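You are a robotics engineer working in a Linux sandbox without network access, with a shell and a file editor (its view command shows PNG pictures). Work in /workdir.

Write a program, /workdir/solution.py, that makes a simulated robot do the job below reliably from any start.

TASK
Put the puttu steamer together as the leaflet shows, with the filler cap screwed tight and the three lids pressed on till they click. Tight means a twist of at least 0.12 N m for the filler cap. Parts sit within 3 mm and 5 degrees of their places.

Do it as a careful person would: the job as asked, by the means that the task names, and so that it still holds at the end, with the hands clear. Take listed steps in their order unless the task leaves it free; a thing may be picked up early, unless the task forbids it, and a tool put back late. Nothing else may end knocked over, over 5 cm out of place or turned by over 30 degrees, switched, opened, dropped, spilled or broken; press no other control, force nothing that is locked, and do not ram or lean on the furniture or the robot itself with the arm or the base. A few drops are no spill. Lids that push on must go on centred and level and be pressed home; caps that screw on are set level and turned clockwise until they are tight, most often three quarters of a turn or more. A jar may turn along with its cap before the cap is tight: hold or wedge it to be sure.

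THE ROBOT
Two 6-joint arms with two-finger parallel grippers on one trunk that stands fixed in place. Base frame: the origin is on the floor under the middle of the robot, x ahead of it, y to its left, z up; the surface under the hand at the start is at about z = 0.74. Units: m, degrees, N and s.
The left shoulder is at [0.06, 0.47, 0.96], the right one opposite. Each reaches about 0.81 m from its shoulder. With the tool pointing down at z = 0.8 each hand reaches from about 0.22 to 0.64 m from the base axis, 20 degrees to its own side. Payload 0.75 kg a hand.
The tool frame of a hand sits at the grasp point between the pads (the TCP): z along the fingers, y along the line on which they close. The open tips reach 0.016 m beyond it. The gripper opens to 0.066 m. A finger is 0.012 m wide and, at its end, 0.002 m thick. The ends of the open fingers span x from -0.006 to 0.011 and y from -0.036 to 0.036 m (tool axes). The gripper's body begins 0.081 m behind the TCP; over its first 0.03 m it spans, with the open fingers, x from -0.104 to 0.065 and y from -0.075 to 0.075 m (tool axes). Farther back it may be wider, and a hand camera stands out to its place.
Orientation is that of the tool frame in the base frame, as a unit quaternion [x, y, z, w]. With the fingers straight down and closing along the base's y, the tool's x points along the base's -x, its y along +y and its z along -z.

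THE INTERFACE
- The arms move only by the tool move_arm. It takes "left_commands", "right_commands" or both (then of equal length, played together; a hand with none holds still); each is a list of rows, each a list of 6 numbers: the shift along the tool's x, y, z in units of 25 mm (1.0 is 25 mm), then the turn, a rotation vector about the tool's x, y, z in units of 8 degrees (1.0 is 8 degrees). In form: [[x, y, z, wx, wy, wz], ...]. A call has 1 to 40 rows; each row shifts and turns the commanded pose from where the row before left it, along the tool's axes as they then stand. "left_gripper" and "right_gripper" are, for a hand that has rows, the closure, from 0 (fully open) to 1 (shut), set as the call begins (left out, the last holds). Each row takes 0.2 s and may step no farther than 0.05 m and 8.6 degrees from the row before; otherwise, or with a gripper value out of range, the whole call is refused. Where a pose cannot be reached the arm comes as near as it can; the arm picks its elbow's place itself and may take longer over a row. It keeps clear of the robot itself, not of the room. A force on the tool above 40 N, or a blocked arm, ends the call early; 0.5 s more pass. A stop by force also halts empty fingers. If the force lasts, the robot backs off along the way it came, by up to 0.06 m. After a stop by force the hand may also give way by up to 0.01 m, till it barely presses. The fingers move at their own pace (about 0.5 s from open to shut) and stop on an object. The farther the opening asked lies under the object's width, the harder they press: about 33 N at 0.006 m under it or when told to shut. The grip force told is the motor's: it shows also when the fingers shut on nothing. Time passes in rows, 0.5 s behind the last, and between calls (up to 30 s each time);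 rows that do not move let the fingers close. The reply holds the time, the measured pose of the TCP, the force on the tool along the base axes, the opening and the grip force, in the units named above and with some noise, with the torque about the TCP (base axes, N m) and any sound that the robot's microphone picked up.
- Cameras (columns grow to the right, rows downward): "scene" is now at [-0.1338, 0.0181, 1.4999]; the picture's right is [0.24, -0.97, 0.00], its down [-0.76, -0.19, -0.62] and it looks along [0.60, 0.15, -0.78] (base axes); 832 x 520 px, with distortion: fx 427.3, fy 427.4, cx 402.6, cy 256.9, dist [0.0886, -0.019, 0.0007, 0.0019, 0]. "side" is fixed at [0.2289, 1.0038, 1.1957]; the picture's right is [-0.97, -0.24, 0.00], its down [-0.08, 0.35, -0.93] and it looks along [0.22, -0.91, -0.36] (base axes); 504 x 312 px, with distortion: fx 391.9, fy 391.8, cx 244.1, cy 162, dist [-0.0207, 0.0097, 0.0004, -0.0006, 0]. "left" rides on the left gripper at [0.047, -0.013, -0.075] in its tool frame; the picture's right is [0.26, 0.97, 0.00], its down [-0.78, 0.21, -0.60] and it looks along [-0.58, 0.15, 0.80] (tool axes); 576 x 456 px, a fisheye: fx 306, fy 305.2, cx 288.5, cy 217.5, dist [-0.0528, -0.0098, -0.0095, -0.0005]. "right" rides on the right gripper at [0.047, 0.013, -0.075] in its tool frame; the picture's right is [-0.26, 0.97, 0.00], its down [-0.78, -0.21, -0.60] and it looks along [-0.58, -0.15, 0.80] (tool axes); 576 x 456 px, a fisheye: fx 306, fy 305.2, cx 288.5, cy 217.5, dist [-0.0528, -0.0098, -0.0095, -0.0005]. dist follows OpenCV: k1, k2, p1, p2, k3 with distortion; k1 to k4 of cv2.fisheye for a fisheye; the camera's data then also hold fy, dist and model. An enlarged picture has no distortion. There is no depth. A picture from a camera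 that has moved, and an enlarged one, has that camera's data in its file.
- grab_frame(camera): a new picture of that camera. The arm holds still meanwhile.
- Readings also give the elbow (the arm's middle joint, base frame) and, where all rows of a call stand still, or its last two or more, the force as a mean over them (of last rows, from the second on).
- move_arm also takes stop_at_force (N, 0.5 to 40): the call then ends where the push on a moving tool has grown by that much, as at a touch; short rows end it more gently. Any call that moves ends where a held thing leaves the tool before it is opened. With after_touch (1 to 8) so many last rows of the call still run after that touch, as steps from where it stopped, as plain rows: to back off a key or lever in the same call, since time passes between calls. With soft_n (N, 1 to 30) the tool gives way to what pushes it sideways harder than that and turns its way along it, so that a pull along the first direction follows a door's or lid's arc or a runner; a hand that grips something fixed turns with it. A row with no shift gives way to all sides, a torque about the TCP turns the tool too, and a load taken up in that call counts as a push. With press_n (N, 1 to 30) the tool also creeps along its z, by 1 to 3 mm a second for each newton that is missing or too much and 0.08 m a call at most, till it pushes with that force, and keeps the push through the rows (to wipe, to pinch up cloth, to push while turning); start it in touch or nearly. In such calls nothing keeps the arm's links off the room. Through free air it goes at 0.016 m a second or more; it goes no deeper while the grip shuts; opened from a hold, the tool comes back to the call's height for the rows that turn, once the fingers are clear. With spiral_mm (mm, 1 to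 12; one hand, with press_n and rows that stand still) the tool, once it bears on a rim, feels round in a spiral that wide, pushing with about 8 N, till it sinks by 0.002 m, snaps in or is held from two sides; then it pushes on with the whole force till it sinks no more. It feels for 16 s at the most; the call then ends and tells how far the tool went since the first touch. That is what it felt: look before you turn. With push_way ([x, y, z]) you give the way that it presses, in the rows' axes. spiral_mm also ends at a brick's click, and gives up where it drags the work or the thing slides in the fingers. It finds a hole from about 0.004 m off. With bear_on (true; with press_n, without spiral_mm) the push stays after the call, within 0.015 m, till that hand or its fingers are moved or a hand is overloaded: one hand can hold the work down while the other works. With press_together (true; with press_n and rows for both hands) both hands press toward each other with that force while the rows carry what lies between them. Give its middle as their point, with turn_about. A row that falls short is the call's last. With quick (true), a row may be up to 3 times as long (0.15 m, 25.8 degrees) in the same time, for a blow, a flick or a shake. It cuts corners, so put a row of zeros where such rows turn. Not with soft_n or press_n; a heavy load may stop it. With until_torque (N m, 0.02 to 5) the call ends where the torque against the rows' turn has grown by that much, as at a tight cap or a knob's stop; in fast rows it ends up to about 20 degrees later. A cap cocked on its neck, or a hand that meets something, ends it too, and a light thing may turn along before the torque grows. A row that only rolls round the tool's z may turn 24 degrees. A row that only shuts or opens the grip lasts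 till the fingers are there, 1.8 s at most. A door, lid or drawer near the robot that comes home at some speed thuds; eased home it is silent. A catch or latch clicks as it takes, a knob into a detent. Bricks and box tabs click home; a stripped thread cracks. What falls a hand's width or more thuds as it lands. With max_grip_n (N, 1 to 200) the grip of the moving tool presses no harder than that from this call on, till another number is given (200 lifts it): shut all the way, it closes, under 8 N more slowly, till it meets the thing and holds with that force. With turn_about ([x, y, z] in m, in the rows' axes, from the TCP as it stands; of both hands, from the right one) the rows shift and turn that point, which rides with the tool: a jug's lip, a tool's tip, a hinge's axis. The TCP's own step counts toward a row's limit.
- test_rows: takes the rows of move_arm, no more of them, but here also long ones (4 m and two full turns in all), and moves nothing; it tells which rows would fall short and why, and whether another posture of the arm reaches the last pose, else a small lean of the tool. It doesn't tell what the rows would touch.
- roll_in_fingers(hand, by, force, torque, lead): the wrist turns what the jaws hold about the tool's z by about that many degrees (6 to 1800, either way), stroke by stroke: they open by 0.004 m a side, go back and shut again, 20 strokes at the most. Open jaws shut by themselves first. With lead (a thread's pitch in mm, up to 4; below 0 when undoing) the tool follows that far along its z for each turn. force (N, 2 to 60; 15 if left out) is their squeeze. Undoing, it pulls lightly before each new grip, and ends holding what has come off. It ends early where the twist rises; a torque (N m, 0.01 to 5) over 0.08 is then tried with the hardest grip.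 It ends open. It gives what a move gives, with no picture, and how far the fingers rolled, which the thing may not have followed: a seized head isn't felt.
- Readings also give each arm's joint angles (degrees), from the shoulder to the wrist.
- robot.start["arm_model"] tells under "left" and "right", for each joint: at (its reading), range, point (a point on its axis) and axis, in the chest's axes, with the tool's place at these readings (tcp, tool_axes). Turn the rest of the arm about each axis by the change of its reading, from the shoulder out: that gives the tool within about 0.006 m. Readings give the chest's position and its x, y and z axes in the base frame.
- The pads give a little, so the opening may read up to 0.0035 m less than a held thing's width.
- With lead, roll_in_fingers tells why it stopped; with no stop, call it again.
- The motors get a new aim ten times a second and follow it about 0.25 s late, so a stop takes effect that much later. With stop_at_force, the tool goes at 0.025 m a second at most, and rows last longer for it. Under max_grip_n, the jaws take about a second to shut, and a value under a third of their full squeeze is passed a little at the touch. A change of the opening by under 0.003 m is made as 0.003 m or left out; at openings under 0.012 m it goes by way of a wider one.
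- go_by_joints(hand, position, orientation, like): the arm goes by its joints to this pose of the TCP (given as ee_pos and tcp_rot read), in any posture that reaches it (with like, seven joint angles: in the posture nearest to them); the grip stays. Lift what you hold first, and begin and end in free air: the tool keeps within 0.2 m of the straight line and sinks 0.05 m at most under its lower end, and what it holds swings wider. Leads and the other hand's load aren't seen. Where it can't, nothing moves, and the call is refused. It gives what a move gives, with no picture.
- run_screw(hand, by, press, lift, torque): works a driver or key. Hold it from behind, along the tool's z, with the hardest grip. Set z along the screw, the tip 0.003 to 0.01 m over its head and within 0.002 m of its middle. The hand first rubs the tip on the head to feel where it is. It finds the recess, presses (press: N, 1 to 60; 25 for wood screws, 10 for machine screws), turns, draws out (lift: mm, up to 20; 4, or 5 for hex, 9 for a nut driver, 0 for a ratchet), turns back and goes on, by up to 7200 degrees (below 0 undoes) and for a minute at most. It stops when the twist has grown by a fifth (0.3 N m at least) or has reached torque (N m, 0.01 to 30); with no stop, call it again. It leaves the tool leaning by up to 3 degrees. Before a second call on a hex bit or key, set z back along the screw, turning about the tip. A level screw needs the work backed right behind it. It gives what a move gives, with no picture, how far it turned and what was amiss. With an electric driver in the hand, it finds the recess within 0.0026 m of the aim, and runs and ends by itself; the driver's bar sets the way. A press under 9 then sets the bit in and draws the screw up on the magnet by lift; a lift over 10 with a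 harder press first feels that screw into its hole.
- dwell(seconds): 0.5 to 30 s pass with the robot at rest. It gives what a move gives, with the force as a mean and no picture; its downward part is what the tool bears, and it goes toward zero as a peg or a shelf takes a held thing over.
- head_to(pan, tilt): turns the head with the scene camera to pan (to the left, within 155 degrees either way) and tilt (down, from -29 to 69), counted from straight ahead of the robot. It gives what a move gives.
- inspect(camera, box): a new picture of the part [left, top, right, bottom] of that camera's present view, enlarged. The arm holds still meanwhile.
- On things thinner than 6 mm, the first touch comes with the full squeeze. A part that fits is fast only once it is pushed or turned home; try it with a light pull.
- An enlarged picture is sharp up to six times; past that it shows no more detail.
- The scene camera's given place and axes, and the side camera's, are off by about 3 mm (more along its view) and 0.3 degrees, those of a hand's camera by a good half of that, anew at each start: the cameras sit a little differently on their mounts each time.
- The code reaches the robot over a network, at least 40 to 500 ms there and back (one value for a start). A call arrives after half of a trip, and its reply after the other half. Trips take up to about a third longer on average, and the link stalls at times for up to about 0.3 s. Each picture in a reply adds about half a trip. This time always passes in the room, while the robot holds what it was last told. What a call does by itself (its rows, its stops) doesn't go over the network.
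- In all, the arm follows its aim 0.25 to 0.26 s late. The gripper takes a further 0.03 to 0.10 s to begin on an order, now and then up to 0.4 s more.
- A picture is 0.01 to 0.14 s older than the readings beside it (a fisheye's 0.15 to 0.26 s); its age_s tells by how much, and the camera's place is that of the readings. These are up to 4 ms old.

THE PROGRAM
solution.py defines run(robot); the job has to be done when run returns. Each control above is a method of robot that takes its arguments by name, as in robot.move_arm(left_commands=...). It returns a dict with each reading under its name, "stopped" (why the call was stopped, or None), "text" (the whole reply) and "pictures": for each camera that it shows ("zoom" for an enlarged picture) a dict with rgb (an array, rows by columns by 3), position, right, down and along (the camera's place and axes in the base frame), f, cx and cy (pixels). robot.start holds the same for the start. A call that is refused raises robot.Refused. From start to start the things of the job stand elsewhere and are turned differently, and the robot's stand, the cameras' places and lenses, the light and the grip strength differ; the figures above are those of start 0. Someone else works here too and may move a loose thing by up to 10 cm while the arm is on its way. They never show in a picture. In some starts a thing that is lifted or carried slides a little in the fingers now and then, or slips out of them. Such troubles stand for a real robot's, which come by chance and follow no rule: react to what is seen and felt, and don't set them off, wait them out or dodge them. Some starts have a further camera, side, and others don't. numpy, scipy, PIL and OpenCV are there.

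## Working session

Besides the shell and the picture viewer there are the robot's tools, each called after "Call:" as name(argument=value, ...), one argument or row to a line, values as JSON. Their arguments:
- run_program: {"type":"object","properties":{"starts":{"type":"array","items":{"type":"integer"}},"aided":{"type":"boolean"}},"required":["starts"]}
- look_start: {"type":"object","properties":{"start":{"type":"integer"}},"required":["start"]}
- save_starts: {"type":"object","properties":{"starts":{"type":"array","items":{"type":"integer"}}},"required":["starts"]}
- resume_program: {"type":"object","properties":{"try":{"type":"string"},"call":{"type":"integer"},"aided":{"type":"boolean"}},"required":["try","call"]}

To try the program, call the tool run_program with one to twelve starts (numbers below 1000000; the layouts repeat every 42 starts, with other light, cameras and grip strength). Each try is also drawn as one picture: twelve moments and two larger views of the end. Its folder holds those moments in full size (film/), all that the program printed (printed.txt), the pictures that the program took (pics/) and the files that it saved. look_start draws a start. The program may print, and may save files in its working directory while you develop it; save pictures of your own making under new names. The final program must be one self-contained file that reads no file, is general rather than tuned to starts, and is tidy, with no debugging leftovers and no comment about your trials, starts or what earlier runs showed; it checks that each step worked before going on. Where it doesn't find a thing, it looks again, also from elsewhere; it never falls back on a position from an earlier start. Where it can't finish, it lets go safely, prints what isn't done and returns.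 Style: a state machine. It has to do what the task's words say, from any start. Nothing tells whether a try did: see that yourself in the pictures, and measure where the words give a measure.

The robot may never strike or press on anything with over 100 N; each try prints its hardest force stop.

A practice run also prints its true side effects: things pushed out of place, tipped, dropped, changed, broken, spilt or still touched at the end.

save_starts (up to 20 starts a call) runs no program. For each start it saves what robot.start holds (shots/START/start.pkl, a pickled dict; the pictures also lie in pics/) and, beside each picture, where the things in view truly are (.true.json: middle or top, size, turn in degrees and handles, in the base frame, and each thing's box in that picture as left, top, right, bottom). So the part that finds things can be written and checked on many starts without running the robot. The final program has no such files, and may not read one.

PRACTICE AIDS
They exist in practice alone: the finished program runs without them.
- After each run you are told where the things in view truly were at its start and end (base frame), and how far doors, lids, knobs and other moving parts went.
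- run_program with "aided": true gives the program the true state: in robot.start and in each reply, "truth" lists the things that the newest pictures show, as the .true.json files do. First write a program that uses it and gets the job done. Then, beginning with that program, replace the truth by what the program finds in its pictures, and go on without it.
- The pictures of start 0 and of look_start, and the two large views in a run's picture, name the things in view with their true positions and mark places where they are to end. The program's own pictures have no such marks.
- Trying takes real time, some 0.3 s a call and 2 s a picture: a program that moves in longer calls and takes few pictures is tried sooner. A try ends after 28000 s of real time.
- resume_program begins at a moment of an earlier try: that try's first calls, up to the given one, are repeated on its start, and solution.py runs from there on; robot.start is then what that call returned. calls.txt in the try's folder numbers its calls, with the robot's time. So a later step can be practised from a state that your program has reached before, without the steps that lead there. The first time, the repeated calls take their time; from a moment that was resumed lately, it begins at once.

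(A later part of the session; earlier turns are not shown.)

```bash
cd /workdir && cat src/70_job.py
```

```text
# ---------------------------------------------------------------- the job

LEAFLET = [("plate", 0), ("cap", 0)] + [(kind, n) for kind in ("ring", "tube", "sleeve", "sieve", "lid") for n in range(3)]

# Where each kind sits: on what, how high on it, how high above that it first meets something, from how high above
# it the hand may let it slide the rest of the way, and how closely it has to be aimed (mm).
SEATS = {
    "plate": ("pot", 78, 7, 0, 1.1),
    "cap": ("plate", 36.5, 8, 0, 0.7),
    "ring": ("plate", 10, 20.4, 21, 1.5),
    "tube": ("plate", 17, 13.4, 0, 1.5),
    "sleeve": ("tube", 45, 105, 60, 1.5),
    "sieve": ("tube", 13.4, 136.6, 45, 1.0),
    "lid": ("tube", 143, 7, 0, 1.2),
}
# What fits closely is hooked on: held askew with its low side beyond the rim, drawn against that and then swung down.
# For each stage: its height over the rim, its shift toward the high side (mm) and its tilt (degrees).
HOOKS = {
    "ring": [(14, -4.5, 22), (2, -4.5, 22), (2, 1, 22), (-4.5, 1.8, 3)],
    "sleeve": [(16, -5, 22), (4.5, -5, 22), (4.5, 4, 22), (-8, 4, 3), (-14, 0, 0)],
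    "lid": [(16, -5, 22), (4.5, -5, 22), (4.5, 3, 22), (-4, 3, 0), (-4, 0, 0)],
}
EASY_REACH = 0.565  # from the shoulder to the pot, for the cap to be turned with the fingers straight down
TIGHT = 0.24  # N m as read: 0.12, the wrist's friction and a margin
STRADDLE = 0.047  # an opening that passes a nozzle and meets its ring
PATIENCE = 4  # troubles with one step


def tool_pose(arm, way, reach, height, lean=0.0, roll=0.0):
    """A tool pose by direction, distance from the shoulder, height, lean and roll, as for the left arm (degrees)."""
    way, lean, roll = np.radians([way * arm.side, lean, roll * arm.side])
    return pose(np.r_[arm.shoulder[:2], height] + reach * heading(way), spin(2, way) @ spin(1, np.pi - lean) @ spin(2, roll))


class Job:
    """A state machine: each state does one thing, checks it and returns the next state."""

    def __init__(self, robot):
        self.robot, self.scene = robot, Scene(robot)
        self.planner = Planner(self.scene)
        self.fitted, self.troubles = {}, Counter()
        self.arm = self.step = self.part = self.seat = self.way = self.spots = self.nozzles = None
        self.strokes = 0

    def run(self, state=None):
        state = state or self.survey
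        while state:
            note("state", self, state)
            try:
                state = state()
            except (Trouble, self.robot.Refused) as trouble:
                print(f"{state.__name__}: {trouble}")
                note("TROUBLE", trouble)
                self.troubles[self.step] += 1
                self.planner.failed += [self.way.q[-1]] if self.way else []
                state = (getattr(trouble, "remedy", None) or self.recover) if self.troubles[self.step] <= PATIENCE else None

    @property
    def todo(self):
        return [step for step in LEAFLET if self.fitted.get(step) not in self.scene.parts]

    # -- moves

    def travel(self, arm, goal):
        if not arm.sure:
            arm.take_over()
        arm.parked = False
        arm.follow(self.planner.route(arm, goal), 0.18 if arm.load else 0.28)

    def park(self, arm):
        if not arm.parked:
            self.travel(arm, arm.solve(tool_pose(arm, 25, 0.27, 1.07, 0, 60)))
            arm.parked = True

    def rise(self, height, speed=0.07):
        self.arm.follow(self.arm.lines(shifted(self.arm.T, height * UP)), speed)

    def lower_to(self, height, speed=0.02):
        """Lower the held part along the axis of its seat; tells by how much it fell short."""
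        self.arm.follow(self.arm.lines(self.tool_over_seat(height)), speed, free=False)
        note("lower", height / MM, self.offset / MM, self.arm.force)
        return self.offset[2] - height

    def close_on(self, tool):
        """Shut the fingers on the part with the tool at that pose."""
        arm, part, grip = self.arm, self.part, GRIPS[self.part.kind]
        arm.settle(np.zeros(3), tool[:3, 3], 0.0011 if part.kind in ("cap", "ring", "lid") else 0.0016)
        arm.shut(grip.force)
        note("grasp", part.kind, arm.gap, twist_between(tool, arm.T))
        if not self.gripping():
            raise Trouble(f"the fingers closed to {arm.gap / MM:.0f} mm on the {part.kind}")
        T = presented(part)[0]
        astray = apply(inverse(arm.T) @ T, grip.height * MM * UP)[1] - hold_for(part.kind, 0)[1, 3]
        part.put(arm, shifted(T, -astray * arm.T[:3, 1]), spread(1.5, 1.5))
        arm.load = part

    def let_go(self, T):
        """Open the fingers; the part then lies at about T."""
        arm, part, holder = self.arm, self.part, self.seat.holder
        if part.kind in ("cap", "lid"):
            arm.relax()
        arm.open_to(min(OPEN, (GRIPS[part.kind].width + (24 if part.kind == "ring" else 10)) * MM))
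        arm.load = None
        part.put(holder, T, spread(1.5, (1.2, 1.2, 3)) if self.mounting else STANDING)
        self.jostle()

    def jostle(self):
        """What bears the part may have been pushed a little."""
        for bearer in self.seat.holder.stack if self.mounting else ():
            bearer.loosen(spread((0.7, 0.7, 0.05), (0.1, 0.1, 0.7)))

    # -- measures

    @property
    def mounting(self):
        return self.seat.holder is not self.scene.board

    @property
    def hold(self):
        return inverse(self.arm.T) @ self.part.T

    @property
    def offset(self):
        return apply(inverse(seat_pose(self.seat)), self.part.pos)

    def gripping(self):
        width = GRIPS[self.part.kind].width
        return max(width - 5, 0.4 * width) < self.arm.gap / MM < width + 2.5

    def look(self, **options):
        return self.scene.look([self.part] + [self.seat.holder] * self.mounting, self.arm, **options)

    def tool_over_seat(self, height):
        """The tool's pose with the held part that high above its seat."""
        return shifted(seat_pose(self.seat) @ pose(rot=spin(2, self.way.yaw)), height * UP) @ inverse(self.hold)

    def hook_poses(self):
        """The tool's poses for the stages of hooking the part on."""
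        level, choices = self.tool_over_seat(self.seat.stroke) @ self.hold, []
        inward = self.arm.shoulder - level[:3, 3]
        for high in [(level @ inverse(self.hold))[:3, 1]] if self.part.kind == "ring" else [inward, -inward]:
            high = unit(high * (1, 1, 0))
            choices.append([pose(level[:3, 3] + (up * UP + aside * high) * MM, turn(np.radians(tilt) * np.cross(high, UP)) @ level[:3, :3])
                            @ inverse(self.hold) for up, aside, tilt in HOOKS[self.part.kind]])
        return min(choices, key=lambda tools: strain(self.arm.solve(np.array(tools))).max())

    def caught_poses(self):
        """How the part may lie if it was caught on its way down to the seat."""
        seat, kind = seat_pose(self.seat), self.part.kind
        if kind == "ring":
            return [seat @ pose((10 * UP - 1.5 * high) * MM, turn(np.radians(22) * np.cross(high, UP)))
                    for high in heading(np.radians(np.arange(0, 360, 20)))]
        return [shifted(seat, height * UP) for height in np.arange(0.006, self.seat.stroke + 0.003, 0.006)]

    def seat_for(self, kind, n):
        holder, height, *lengths = SEATS[kind]
        holder = self.scene.all("pot")[0] if holder == "pot" else self.fitted[holder, n * (holder == "tube")]
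        offset, yaws = height * UP, ANY_YAW
        inward = inverse(holder.T)[:3] @ np.r_[self.scene.left.shoulder, 1]
        if kind == "plate":
            yaws = np.arctan2(inward[1], inward[0]) + np.radians(np.add.outer([0, 120, 240], [-8, 0, 8]).ravel())
        elif kind in ("ring", "tube"):
            self.nozzles = self.nozzles or sorted(NOZZLES, key=lambda nozzle: nozzle @ inward)
            offset = offset + self.nozzles[n]
        return Seat(holder, offset, *np.multiply(lengths, MM), yaws)

    def pot_too_far(self):
        return norm((self.scene.all("pot")[0].pos - self.scene.left.shoulder)[:2]) - EASY_REACH

    # -- states

    def survey(self):
        """Put the arms aside, find the parts, and learn from them where the hands truly are."""
        scene = self.scene
        for arm in scene.arms:
            self.park(arm)
        scene.aim_head()
        scene.find(scene.tiles())
        if not scene.all("pot"):
            raise Trouble("the pot is not to be seen")
        standing = np.array([part.pos[:2] for part in scene.parts if abs(part.pos[2] - scene.board.pos[2]) < 0.003])
        self.spots = cv2.convexHull(standing.astype(np.float32))
        for arm, way in ((scene.right, -42), (scene.left, -25)):
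            for turned, reach, height, lean, roll in ((0, 0.42, 1.02, 0, 0), (-12, 0.52, 1.0, 28, 150), (8, 0.4, 0.98, 0, 80)):
                self.travel(arm, arm.solve(tool_pose(arm, way + turned, reach, height, lean, roll)))
                scene.look([], arm)
            if arm is scene.right:
                self.park(arm)
        return self.choose

    def review(self):
        """Put the arms aside and take stock."""
        for arm in self.scene.arms:
            self.park(arm)
        self.scene.review()
        self.fitted = {step: part for step, part in self.fitted.items() if part in self.scene.parts}
        return self.choose

    def choose(self):
        """Take up the leaflet's next step: pick a part for it, and have it handed on if it is out of reach."""
        scene = self.scene
        if scene.doubted:
            return self.review
        if not self.todo:
            return self.finish
        kind, n = self.step = self.todo[0]
        if not scene.all("pot"):
            raise Trouble("the pot is not to be seen")
        seat = self.seat_for(kind, n)
        loose = sorted((part for part in scene.all(kind) if part not in self.fitted.values()),
                       key=lambda part: norm(part.pos - scene.left.shoulder))
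        loose = [part for part in loose if part.parent is not scene.board] or loose
        if not loose:
            raise Trouble(f"no {kind} is to be seen")
        plans = []
        for part in loose:
            plan = self.planner.transfer(scene.left, part, seat)
            if plan:
                plans.append((plan[0], scene.left, part, seat, plan[1]))
                if plan[1].cost < 1:
                    break
        if min([plan[4].cost for plan in plans], default=np.inf) > 2.5:
            for part in loose:
                relay = self.relay(part, seat)
                if relay:
                    plans.append(relay)
                    break
        if not plans:
            raise Trouble(f"no way to bring a {kind} to its place")
        note("plans", [(round(float(p[0]), 1), p[1].name, p[2].pos, p[4].lean) for p in plans])
        _, self.arm, self.part, self.seat, self.way = min(plans, key=lambda plan: plan[0])
        return self.approach

    def relay(self, part, seat):
        """A plan for the right arm to stand a part where the left arm can take it well."""
        scene, planner = self.scene, self.planner
        if norm((part.pos - scene.right.shoulder)[:2]) > norm((part.pos - scene.left.shoulder)[:2]) + 0.06:
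            return None
        grid = np.array([(x, y, scene.board.pos[2]) for x, y in itertools.product(*(np.arange(*ends, 0.015) for ends in WORK_AREA))
                         if cv2.pointPolygonTest(self.spots, (x, y), True) > 0.012])
        room = np.min([norm((grid - other.pos)[:, :2]) - RADIUS[other.kind] * MM for other in scene.parts if other is not part], 0)
        room -= RADIUS[part.kind] * MM
        costs = np.maximum(norm(grid - scene.left.shoulder) - 0.56, 0) + np.maximum(norm(grid - scene.right.shoulder) - 0.6, 0) \
            + 2 * np.maximum(0.05 - room, 0) + np.where(room > 0.012, 0, np.inf)
        was, tried, best = part.local, [], None
        for k in np.argsort(costs):
            if len(tried) >= (3 if best else 10) or not np.isfinite(costs[k]):
                break
            if all(norm(grid[k] - other) > 0.025 for other in tried):
                tried.append(grid[k])
                spot = Seat(scene.board, apply(inverse(scene.board.T), grid[k]) / MM, 0.003, 0, 0.005, ANY_YAW)
                first = planner.transfer(scene.right, part, spot)
                part.local = pose(spot.offset * MM)
                second = first and planner.transfer(scene.left, part, seat)
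                part.local = was
                if second and (not best or second[0] + 0.3 * first[0] + 2 < best[0]):
                    best = second[0] + 0.3 * first[0] + 2, scene.right, part, spot, first[1]
        return best

    def approach(self):
        """Bring the open hand over the part and see exactly where that is."""
        arm, part = self.arm, self.part
        for other in self.scene.arms:
            if other is not arm:
                self.park(other)
        arm.set_opening(GRIPS[part.kind].opening * MM)
        self.travel(arm, self.way.q[-1])
        part.loosen(spread((1, 1, 0.1), 0.05))
        if not self.scene.look([part], arm, head=False):
            self.scene.doubted.add(part)
            raise Trouble(f"the {part.kind} is not where it was")
        if self.scene.doubted and self.troubles[self.step] < 2:
            raise Trouble("something has been moved")
        return self.grasp

    def grasp(self):
        arm, part = self.arm, self.part
        tool = presented(part)[0] @ pose(rot=spin(2, self.way.yaw)) @ inverse(hold_for(part.kind, self.way.lean))
        arm.follow(arm.lines(shifted(tool, HOVER * UP), shifted(tool, 0.0005 * UP)), 0.04)
        if norm(arm.pos - tool[:3, 3]) > 0.007:
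            raise Trouble(f"the fingers don't get round the {part.kind}")
        self.close_on(tool)
        self.rise(HOVER, 0.05)
        return self.carry

    def carry(self):
        arm = self.arm
        ways = self.planner.ways_to_seat(arm, self.part, self.hold, self.seat)
        if not ways:
            raise Trouble(f"no way to seat the {self.part.kind}")
        roll = -2.4 if self.part.kind == "cap" else arm.q[5]
        self.way = min(ways, key=lambda way: way.cost + ((way.q[0, 5] - roll) / 2) ** 2)
        note("way", self.way.cost, np.degrees(self.way.q[0]), self.way.short)
        self.travel(arm, self.way.q[-1])
        return self.align

    def align(self):
        """See how the part lies in the hand and against its seat, and bring it just over that."""
        arm, part, seat = self.arm, self.part, self.seat
        part.loosen(spread(1.0, 1.0))
        hooked = self.mounting and part.kind in HOOKS
        for _ in range(1 + (seat.within < 0.8 * MM)):
            before = self.offset
            if not self.gripping() or not self.look():
                raise Trouble(f"the {part.kind} is not seen in the hand")
            note("seen", before / MM, self.offset / MM, angle_between(part.axis, UP))
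            poised = self.hook_poses()[0] if hooked else \
                arm.tool(arm.solve(self.tool_over_seat(seat.stroke)) - np.eye(6)[1] * 0.005 / self.reach)
            if norm(poised[:3, 3] - arm.pos) > 0.003:
                arm.follow(arm.lines(poised), 0.03)
            part.loosen(spread(0.3, 0.3))
        foot = self.hold[:3, 3]
        arm.settle(foot, apply(poised, foot), seat.within)
        return self.hook if hooked else self.enter if self.mounting else self.lower

    def hook(self):
        arm, part = self.arm, self.part
        for k, tool in enumerate(self.hook_poses()[1:]):
            arm.follow(arm.lines(tool), 0.02, free=False)
            note("hook", self.offset / MM - self.seat.stroke / MM * UP, twist_between(tool, arm.T) * np.repeat([1000, 57.3], 3), arm.force)
            part.kind == "ring" or (self.scene.hand_view(arm), self.scene.zoom_on([part], 0.03))
        self.jostle()
        if part.kind == "ring":  # the finger inside it can't pass the nozzle, so it has to slide down by itself
            return self.release
        if self.offset[2] > self.seat.stroke - 0.002:
            raise Trouble(f"the {part.kind} doesn't go on")
        return self.press if part.kind == "lid" else self.lower

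    @property
    def reach(self):
        return norm((self.part.pos - self.arm.shoulder)[:2])

    def enter(self):
        """Let the part down past the first rim that it has to clear."""
        arm, part, seat = self.arm, self.part, self.seat
        for depth in (self.offset[2] - seat.stroke + 0.005, 0.003):
            if self.offset[2] > seat.stroke - 0.0022:
                arm.dip(depth / self.reach)
                note("enter", seat.stroke / MM, self.offset / MM, arm.force)
        self.jostle()
        if part.kind == "cap":
            return self.start_thread
        if self.offset[2] > seat.stroke - 0.002:
            raise Trouble(f"the {part.kind} doesn't go in")
        return self.lower

    def lower(self):
        end = self.way.short or -0.002
        while self.offset[2] > end + 0.03:
            if self.lower_to(self.offset[2] - 0.022, 0.03) > 0.008:
                raise Trouble(f"the {self.part.kind} sticks")
        if self.lower_to(end) > 0.008:
            raise Trouble(f"the {self.part.kind} doesn't go down")
        return self.draw_near if self.part.kind == "plate" and self.mounting and self.pot_too_far() > 0.006 else self.release

    def draw_near(self):
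        """Pull the pot closer, by the plate that now sits in it."""
        arm, pot, far = self.arm, self.seat.holder, self.pot_too_far()
        others = [part for part in self.scene.parts if part not in (pot, self.part)]
        ways = spin(2, np.radians([0, 15, -15, 30, -30, 45, -45])) @ unit((arm.shoulder - pot.pos) * (1, 1, 0))
        ways *= max(min(far, 0.04), far - 0.012)
        room = np.minimum(self.planner.distance(pot.skin + ways[:, None], others), 0.012)
        before = self.part.pos
        arm.follow(arm.lines(shifted(self.tool_over_seat(-0.002), ways[room.argmax()])), 0.02, free=False)
        pot.put(pot.parent, shifted(pot.T, (self.part.pos - before) * (1, 1, 0)), STANDING)
        return self.release

    def start_thread(self):
        """Give the cap a first small turn and see that it has come down on the thread."""
        arm = self.arm
        self.strokes, upright = 0, angle_between(arm.T[:3, 2], -UP) < 4
        arm.send([arm.pressing(arm.q, 3)] * 3)
        if upright and self.offset[2] > 0.006:
            arm.roll_to(min(np.degrees(arm.aim[5]) + 60, 165), 10)
        if self.offset[2] > 0.006:
            arm.pause(2)
            self.part.loosen(spread(1, 1))
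            if not self.look() or self.offset[2] > 0.0068:
                raise Trouble("the cap doesn't take the thread")
        return self.screw if upright else self.regrip

    def screw(self):
        """Turn the cap as far as the wrist goes or till it resists, and then feel whether it is tight."""
        arm = self.arm
        self.strokes += 1
        if self.strokes > 8:
            raise Trouble("the cap doesn't get tight")
        arm.send([arm.pressing(arm.q, 3)] * 3)
        stopped = arm.roll_to(140, 10, until_torque=0.08)["stopped"]
        note("stroke", stopped, np.degrees(arm.q[5]), self.offset / MM, arm.torque, arm.force)
        if not self.gripping():
            raise Trouble("the cap has left the fingers")
        if stopped or arm.torque[2] > 0.12:
            arm.send([arm.aim + arm.pressing(arm.q, 19) - arm.pressing(arm.q, 3)] * 4)
            felt = []
            while np.degrees(arm.aim[5]) < 168 and len(felt) < 8:
                arm.roll_to(np.degrees(arm.aim[5]) + 4, 4)
                felt.append(arm.torque[2])
                note("tighten", np.degrees(arm.q[5]), self.offset / MM, arm.torque, arm.force)
                if len(felt) > 1 and min(felt[-2:]) > TIGHT:
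                    self.seat.holder.loosen(spread((1, 1, 0), (0, 0, 6)))
                    self.seat.holder.parent.loosen(spread((2, 2, 0), 0))
                    return self.release
        return self.regrip

    def regrip(self):
        """Let go of the cap, turn the wrist back and take it again."""
        arm, part, target = self.arm, self.part, seat_pose(self.seat)
        self.let_go(shifted(target, UP * np.clip(self.offset[2], 0, 0.005)))

        def upright(roll):
            return np.r_[arm.solve(pose(part.pos, target[:3, :3]) @ inverse(hold_for("cap", 0)))[:5], roll]

        if angle_between(arm.T[:3, 2], -UP) > 4:
            arm.follow(arm.lines(arm.tool(upright(arm.q[5]))), 0.05)
        arm.roll_to(-165, 22)
        arm.pause(1)
        if not self.look(head=False):
            raise Trouble("the cap is not on the neck")
        note("regrip", self.offset / MM)
        goal = upright(arm.q[5])
        arm.follow([goal[None]], 0.02)
        self.close_on(arm.tool(goal))
        return self.screw

    def press(self):
        """Push the lid straight down, harder and harder, till it clicks."""
        arm = self.arm
        for force in (4, 8, 12, 16, 20, 25, 30, 35):
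            reply = arm.send([arm.pressing(arm.solve(self.tool_over_seat(self.offset[2])), force)] * 4)
            note("press", force, self.offset / MM, arm.force, [k for k in reply if k[:4] not in ("left", "righ")], reply["text"][-150:])
            if "click" in reply["text"]:
                return self.release
        raise Trouble("the lid doesn't click")

    def release(self):
        part, seat = self.part, self.seat
        target, back = seat_pose(seat), seat.stroke + 0.6 * HOVER - self.offset[2]
        self.let_go(pose(target[:3, 3], swing(part.axis, target[:3, 2]) @ part.T[:3, :3]))
        self.rise(max(back, HOVER))
        return self.check if self.mounting else self.choose

    def check(self):
        """See that the part sits in its place."""
        part, seat = self.part, self.seat
        if not self.look(least=0.72, else_at=self.caught_poses()):
            self.scene.doubted.add(part)
            raise Trouble(f"the {part.kind} is not seen in its place")
        offset, tilt = self.offset / MM, angle_between(part.axis, seat.holder.axis)
        note("CHECK", part.kind, offset, tilt)
        if norm(offset) > 3 or tilt > 4:
            jammed = part.kind == "ring" and not self.planner.ways_to_take(self.arm, part, 0)
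            raise Trouble(f"the {part.kind} is {norm(offset):.1f} mm and {tilt:.1f} degrees off its place",
                          self.tamp if jammed else self.choose)
        self.fitted[self.step] = part
        return self.choose

    def tamp(self):
        """Push a ring that is jammed on its nozzle down, with a fingertip on either side."""
        arm, part, target = self.arm, self.part, seat_pose(self.seat)
        straddle, high = inverse(pose(UP * 7 * MM, spin(1, np.pi)) @ pose((-2 * MM, 0, -16 * MM))), unit(-part.axis * (1, 1, 0))

        def check(q):
            wide = self.planner.clearance(arm, q, STRADDLE, met=part.stack)[0].min()
            return (3 * (arm.tool(q[0])[:3, 0] @ high) ** 2 + abs(q[0, 5] - arm.q[5]) / 2 if wide > 0.003 else np.inf), 0.0

        ways = self.planner.ways(arm, target, straddle, ANY_YAW, np.array([0, 0.02, 0.035]), check, 0, 36)
        if not ways:
            raise Trouble("no way to push the ring down")
        down, above = arm.tool(ways[0].q[:2])
        arm.set_opening(STRADDLE)
        self.travel(arm, ways[0].q[-1])
        arm.follow(arm.lines(above), 0.03)
        arm.settle(straddle[:3, 3], apply(above, straddle[:3, 3]), 0.0009)
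        arm.follow(arm.lines(down), 0.02, free=False)
        note("tamp", twist_between(down, arm.T)[:3] / MM, arm.force)
        part.put(self.seat.holder, target, part.slack)
        self.jostle()
        self.rise(0.04)
        return self.check

    def recover(self):
        """After any trouble: back off, and go on with what is still in the hand or else take stock."""
        arm, part = self.arm, self.part
        if arm and arm.load:
            arm.pause(3)
            near = norm(self.offset[:2]) < 0.02
            if self.gripping() and near and part.kind == "cap" and self.mounting and self.offset[2] < 0.0068:
                return self.regrip
            if self.gripping():
                self.rise(max(0.01, near * (self.seat.stroke + 0.6 * HOVER - self.offset[2])))
                return self.carry
            self.scene.lose(part)
            arm.load = None
        if arm and not arm.parked:
            arm.open_to(GRIPS[part.kind].opening * MM)
            self.rise(HOVER)
        return self.review

    def finish(self):
        for arm in self.scene.arms:
            self.park(arm)





def run(robot):
    Job(robot).run()
```

```bash
cd /workdir && cat src/10_math.py src/20_parts.py
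```

```text
import itertools
from collections import Counter, namedtuple

import cv2
import numpy as np
from scipy.sparse.csgraph import dijkstra
from scipy.spatial.transform import Rotation

MM = 0.001
UP = np.array([0.0, 0.0, 1.0])


class Trouble(Exception):
    """A step didn't work out; remedy is the state to go on with, if one is known."""

    def __init__(self, what, remedy=None):
        super().__init__(what)
        self.remedy = remedy


# ---------------------------------------------------------------- rigid motions (4 x 4 matrices)

def norm(v):
    return np.linalg.norm(v, axis=-1)


def unit(v):
    return v / np.maximum(norm(v), 1e-12)[..., None]


def heading(angle):
    return np.stack([np.cos(angle), np.sin(angle), 0 * angle], -1)


def turn(rotvec):
    return cv2.Rodrigues(np.asarray(rotvec, float))[0]


def rotvec(rot):
    return Rotation.from_matrix(rot).as_rotvec()


def spin(axis, angle):
    """Rotations about the x, y or z axis (0, 1 or 2)."""
    i, j = (axis + 1) % 3, (axis + 2) % 3
    out = np.zeros(np.shape(angle) + (3, 3))
    out[..., axis, axis] = 1
    out[..., i, i] = out[..., j, j] = np.cos(angle)
    out[..., j, i] = np.sin(angle)
    out[..., i, j] = -np.sin(angle)
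    return out


def pose(pos=(0, 0, 0), rot=np.eye(3)):
    out = np.zeros(np.broadcast_shapes(np.shape(pos)[:-1], np.shape(rot)[:-2]) + (4, 4))
    out[..., :3, :3], out[..., :3, 3], out[..., 3, 3] = rot, pos, 1
    return out


def inverse(T):
    return pose(-T[:3, :3].T @ T[:3, 3], T[:3, :3].T)


def apply(T, points):
    if T.ndim > 2:
        return points @ np.swapaxes(T[:, :3, :3], 1, 2) + T[:, None, :3, 3]
    return np.asarray(points) @ T[:3, :3].T + T[:3, 3]


def shifted(T, by):
    return pose(T[..., :3, 3] + by, T[..., :3, :3])


def padded(points, margin):
    return (points[:, None] + margin * np.vstack([np.eye(3), -np.eye(3)])).reshape(-1, 3)


def twist_between(A, B):
    """The shift and the turn, in the outer axes, that take A onto B."""
    return np.r_[B[:3, 3] - A[:3, 3], rotvec(B[:3, :3] @ A[:3, :3].T)]


def carried(twists, lever):
    """Twists (in columns), told about a point that lies by lever from where they were told."""
    return np.vstack([twists[:3] + np.cross(twists[3:], lever, axis=0), twists[3:]])


def swing(a, b):
    """The shortest rotation that takes the direction a to b."""
    axis = np.cross(a, b)
    return turn(unit(axis) * np.arctan2(norm(axis), a @ b))


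def angle_between(a, b):
    return np.degrees(np.arctan2(norm(np.cross(a, b)), a @ b))


def wrapped(angle):
    return (angle + np.pi) % (2 * np.pi) - np.pi


def spread(shift, tilt):
    """Covariance of a twist from deviations in mm and degrees (each one number, or three)."""
    return np.diag(np.r_[np.ones(3) * shift * MM, np.radians(np.ones(3) * tilt)] ** 2 + 1e-16)


# ---------------------------------------------------------------- where things are, and how unsure that is

class Belief:
    """Corrections to the places of all things, with one covariance over all of them."""

    def __init__(self):
        self.x, self.cov = np.zeros(0), np.zeros((0, 0))

    def slot(self, size):
        self.x, self.cov = np.pad(self.x, (0, size)), np.pad(self.cov, (0, size))
        return slice(len(self.x) - size, len(self.x))


class Frame:
    """A thing that rides on its parent (None: on the floor), at a place that pictures may correct."""

    def __init__(self, belief):
        self.belief, self.slot = belief, belief.slot(6)
        self.parent = self.local = self.slack = None

    def put(self, parent, T, cov):
        """It is now at T, give or take cov (in its own axes) against the parent."""
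        self.parent, self.local, self.slack = parent, inverse(parent.T) @ T if parent else T, cov
        self.belief.x[self.slot] = self.belief.cov[self.slot] = self.belief.cov[:, self.slot] = 0
        self.loosen(cov)

    def loosen(self, cov):
        self.belief.cov[self.slot, self.slot] += cov

    @property
    def T(self):
        error = self.belief.x[self.slot]
        local = self.local @ pose(error[:3], turn(error[3:]))
        return self.parent.T @ local if self.parent else local

    @property
    def pos(self):
        return self.T[:3, 3]

    @property
    def axis(self):
        return self.T[:3, 2]

    def slope(self):
        """How it moves with each number of the belief (6 rows)."""
        if self.parent:
            out = carried(self.parent.slope(), self.pos - self.parent.pos)
            rot = self.parent.T[:3, :3] @ self.local[:3, :3]
        else:
            out, rot = np.zeros((6, len(self.belief.x))), self.local[:3, :3]
        out[:, self.slot] += np.kron(np.eye(2), rot)
        return out

    def slope_against(self, other):
        return self.slope() - carried(other.slope(), self.pos - other.pos)


# ---------------------------------------------------------------- the parts (mm, from the middle of each foot)

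NOZZLES = 52 * heading(np.radians([0.0, 120.0, 240.0]))


def rim(r, z, at=(0, 0, 0), weight=1.0):
    """A circular edge."""
    return ("rim", r, z, z, np.array(at, float), weight)


def wall(r, low, high, at=(0, 0, 0), weight=1.0):
    """The two sides of a cylinder, as seen from the eye."""
    return ("wall", r, low, high, np.array(at, float), weight)


def solid(inner, outer, low, high, at=(0, 0, 0)):
    """A hollow cylinder that hides what is behind it and that the hands must not hit."""
    return (at[0], at[1], inner, outer, low, high)


EDGES = {
    "pot": [rim(85, 85), rim(72.6, 84.6)],
    "plate": [rim(86.9, 9.9), wall(9, 12, 35), rim(9, 36.5, weight=0.5)]
    + [edge for at in NOZZLES for edge in
       (rim(4.65, 30.5, at, 2.0), rim(19.5, 30.4, at, 0.6), rim(21.5, 28.4, at, 0.6), rim(21.5, 10.3, at, 0.4))],
    "cap": [rim(12.5, 14), wall(12.9, 1, 13), rim(12.9, 0.5, weight=0.5)],
    "ring": [rim(28, 7), rim(22.3, 6.9), rim(27.9, 0.3, weight=0.6)],
    "tube": [rim(23.4, 150, weight=1.5), wall(25, 48, 148), wall(25, 2, 42, weight=0.5), rim(28.2, 44.7, weight=0.7),
             rim(25, 0, weight=0.4)],
    "sleeve": [rim(26, 49.8, weight=1.5), rim(29.6, 48), wall(29.8, 3, 47), rim(29.8, 2.2, weight=0.6)],
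    "sieve": [rim(21, 2.4, weight=1.5), wall(1.3, 10, 105, weight=0.7), wall(5.4, 111, 122), rim(5.4, 110.2),
              rim(4.2, 124.3, weight=0.5)],
    "lid": [rim(27, 8.6), rim(27.5, 0, weight=0.5), wall(7.9, 18, 24), rim(7.9, 17), rim(7.2, 25.2, weight=0.7)],
}
SOLIDS = {
    "pot": [solid(73, 85, 83, 85), solid(84, 93, 28, 58), solid(72, 84, 10, 72), solid(0, 62, 0, 10)],
    "plate": [solid(0, 87, 7, 10), solid(0, 9, 10, 36.5), solid(0, 5.7, 36, 44.6)]
    + [solid(0, 21.5, 10, 28.5, at) for at in NOZZLES] + [solid(0, 19.5, 28, 30.4, at) for at in NOZZLES],
    "cap": [solid(0, 12.8, 0, 14)],
    "ring": [solid(22.3, 28, 0, 7)],
    "tube": [solid(23.2, 25, 0, 150), solid(23.2, 28.2, 42.5, 45)],
    "sleeve": [solid(26, 29.8, 0, 49)],
    "sieve": [solid(0, 21, 0, 2.5), solid(0, 1.5, 2, 110), solid(0, 5.4, 110, 124)],
    "lid": [solid(0, 27.4, 0, 8.6), solid(0, 5, 8, 17), solid(0, 7.8, 17, 25)],
}
HEIGHT = {kind: max(body[5] for body in bodies) for kind, bodies in SOLIDS.items()}
RADIUS = {kind: max(body[3] for body in bodies) for kind, bodies in SOLIDS.items()}
SKIN = {kind: np.vstack([(x, y, z) + outer * heading(np.linspace(0, 2 * np.pi, 4 + int(outer / 2), endpoint=False))
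                         for x, y, _, outer, low, high in bodies
                         for z in np.linspace(low, high, 2 + int((high - low) / 15))]) * MM
        for kind, bodies in SOLIDS.items()}
COUNT = {"pot": 1, "plate": 1, "cap": 1, "ring": 3, "tube": 3, "sleeve": 3, "sieve": 3, "lid": 3}


class Part(Frame):
    """One part of the steamer."""

    def __init__(self, belief, kind):
        super().__init__(belief)
        self.kind = kind

    def at(self, height):
        """The point on its axis at that height in mm."""
        return apply(self.T, UP * height * MM)

    @property
    def stack(self):
        """Itself and the parts that bear it."""
        return [self] + (self.parent.stack if isinstance(self.parent, Part) else [])

    @property
    def middle(self):
        return self.at(HEIGHT[self.kind] / 2)

    @property
    def extent(self):
        return np.hypot(RADIUS[self.kind], HEIGHT[self.kind] / 2) * MM

    @property
    def skin(self):
        return apply(self.T, SKIN[self.kind])

    def outline(self, eye, step):
        """Points on its edges, some step mm apart, with their directions and weights."""
        T = self.T
        eye = apply(inverse(T), eye) / MM
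        points, ways, weights = [], [], []
        for shape, r, low, high, at, weight in EDGES[self.kind]:
            if shape == "rim":
                out = heading(np.linspace(0, 2 * np.pi, int(np.clip(2 * np.pi * r / step, 12, 120)), endpoint=False))
                z, way = np.full(len(out), low), np.cross(UP, out)
            else:
                dx, dy = (eye - at)[:2]
                if np.hypot(dx, dy) < 1.3 * r:
                    continue
                n = int(np.clip((high - low) / step, 3, 30))
                out = heading(np.arctan2(dy, dx) + np.arccos(r / np.hypot(dx, dy)) * np.repeat([1, -1], n))
                z, way = np.tile(np.linspace(low, high, n), 2), np.tile(UP, (2 * n, 1))
            points.append(at + r * out + z[:, None] * UP)
            ways.append(way)
            weights.append(np.full(len(z), weight))
        return apply(T, np.vstack(points) * MM), np.vstack(ways) @ T[:3, :3].T, np.hstack(weights)

    def hides(self, points, eye):
        """Which of the points it hides from the eye."""
        back = inverse(self.T)
        p = apply(back, points) / MM
        ray = apply(back, eye) / MM - p + 1e-9
        hidden = np.zeros(len(p), bool)
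        for x, y, inner, outer, low, high in SOLIDS[self.kind]:
            ends = np.clip([(low + 0.7 - p[:, 2]) / ray[:, 2], (high - 0.7 - p[:, 2]) / ray[:, 2]], 0, 1)
            first, last = ends.min(0), ends.max(0)
            q, d = p[:, :2] - (x, y), ray[:, :2]
            nearest = np.clip(-(q * d).sum(1) / (d * d).sum(1), first, last)
            near, one, other = (norm(q + t[:, None] * d) for t in (nearest, first, last))
            hidden |= (last > first) & (near < outer - 0.6) & (np.maximum(one, other) > inner + 0.6)
        return hidden

    def distance(self, points):
        """How far each point is from it (m)."""
        p = apply(inverse(self.T), points) / MM
        gaps = []
        for x, y, inner, outer, low, high in SOLIDS[self.kind]:
            r, z = np.hypot(p[..., 0] - x, p[..., 1] - y), p[..., 2]
            across, along = np.maximum(inner - r, r - outer), np.maximum(low - z, z - high)
            gaps.append(np.hypot(np.maximum(across, 0), np.maximum(along, 0)) + np.minimum(np.maximum(across, along), 0))
        return np.min(gaps, 0) * MM
```

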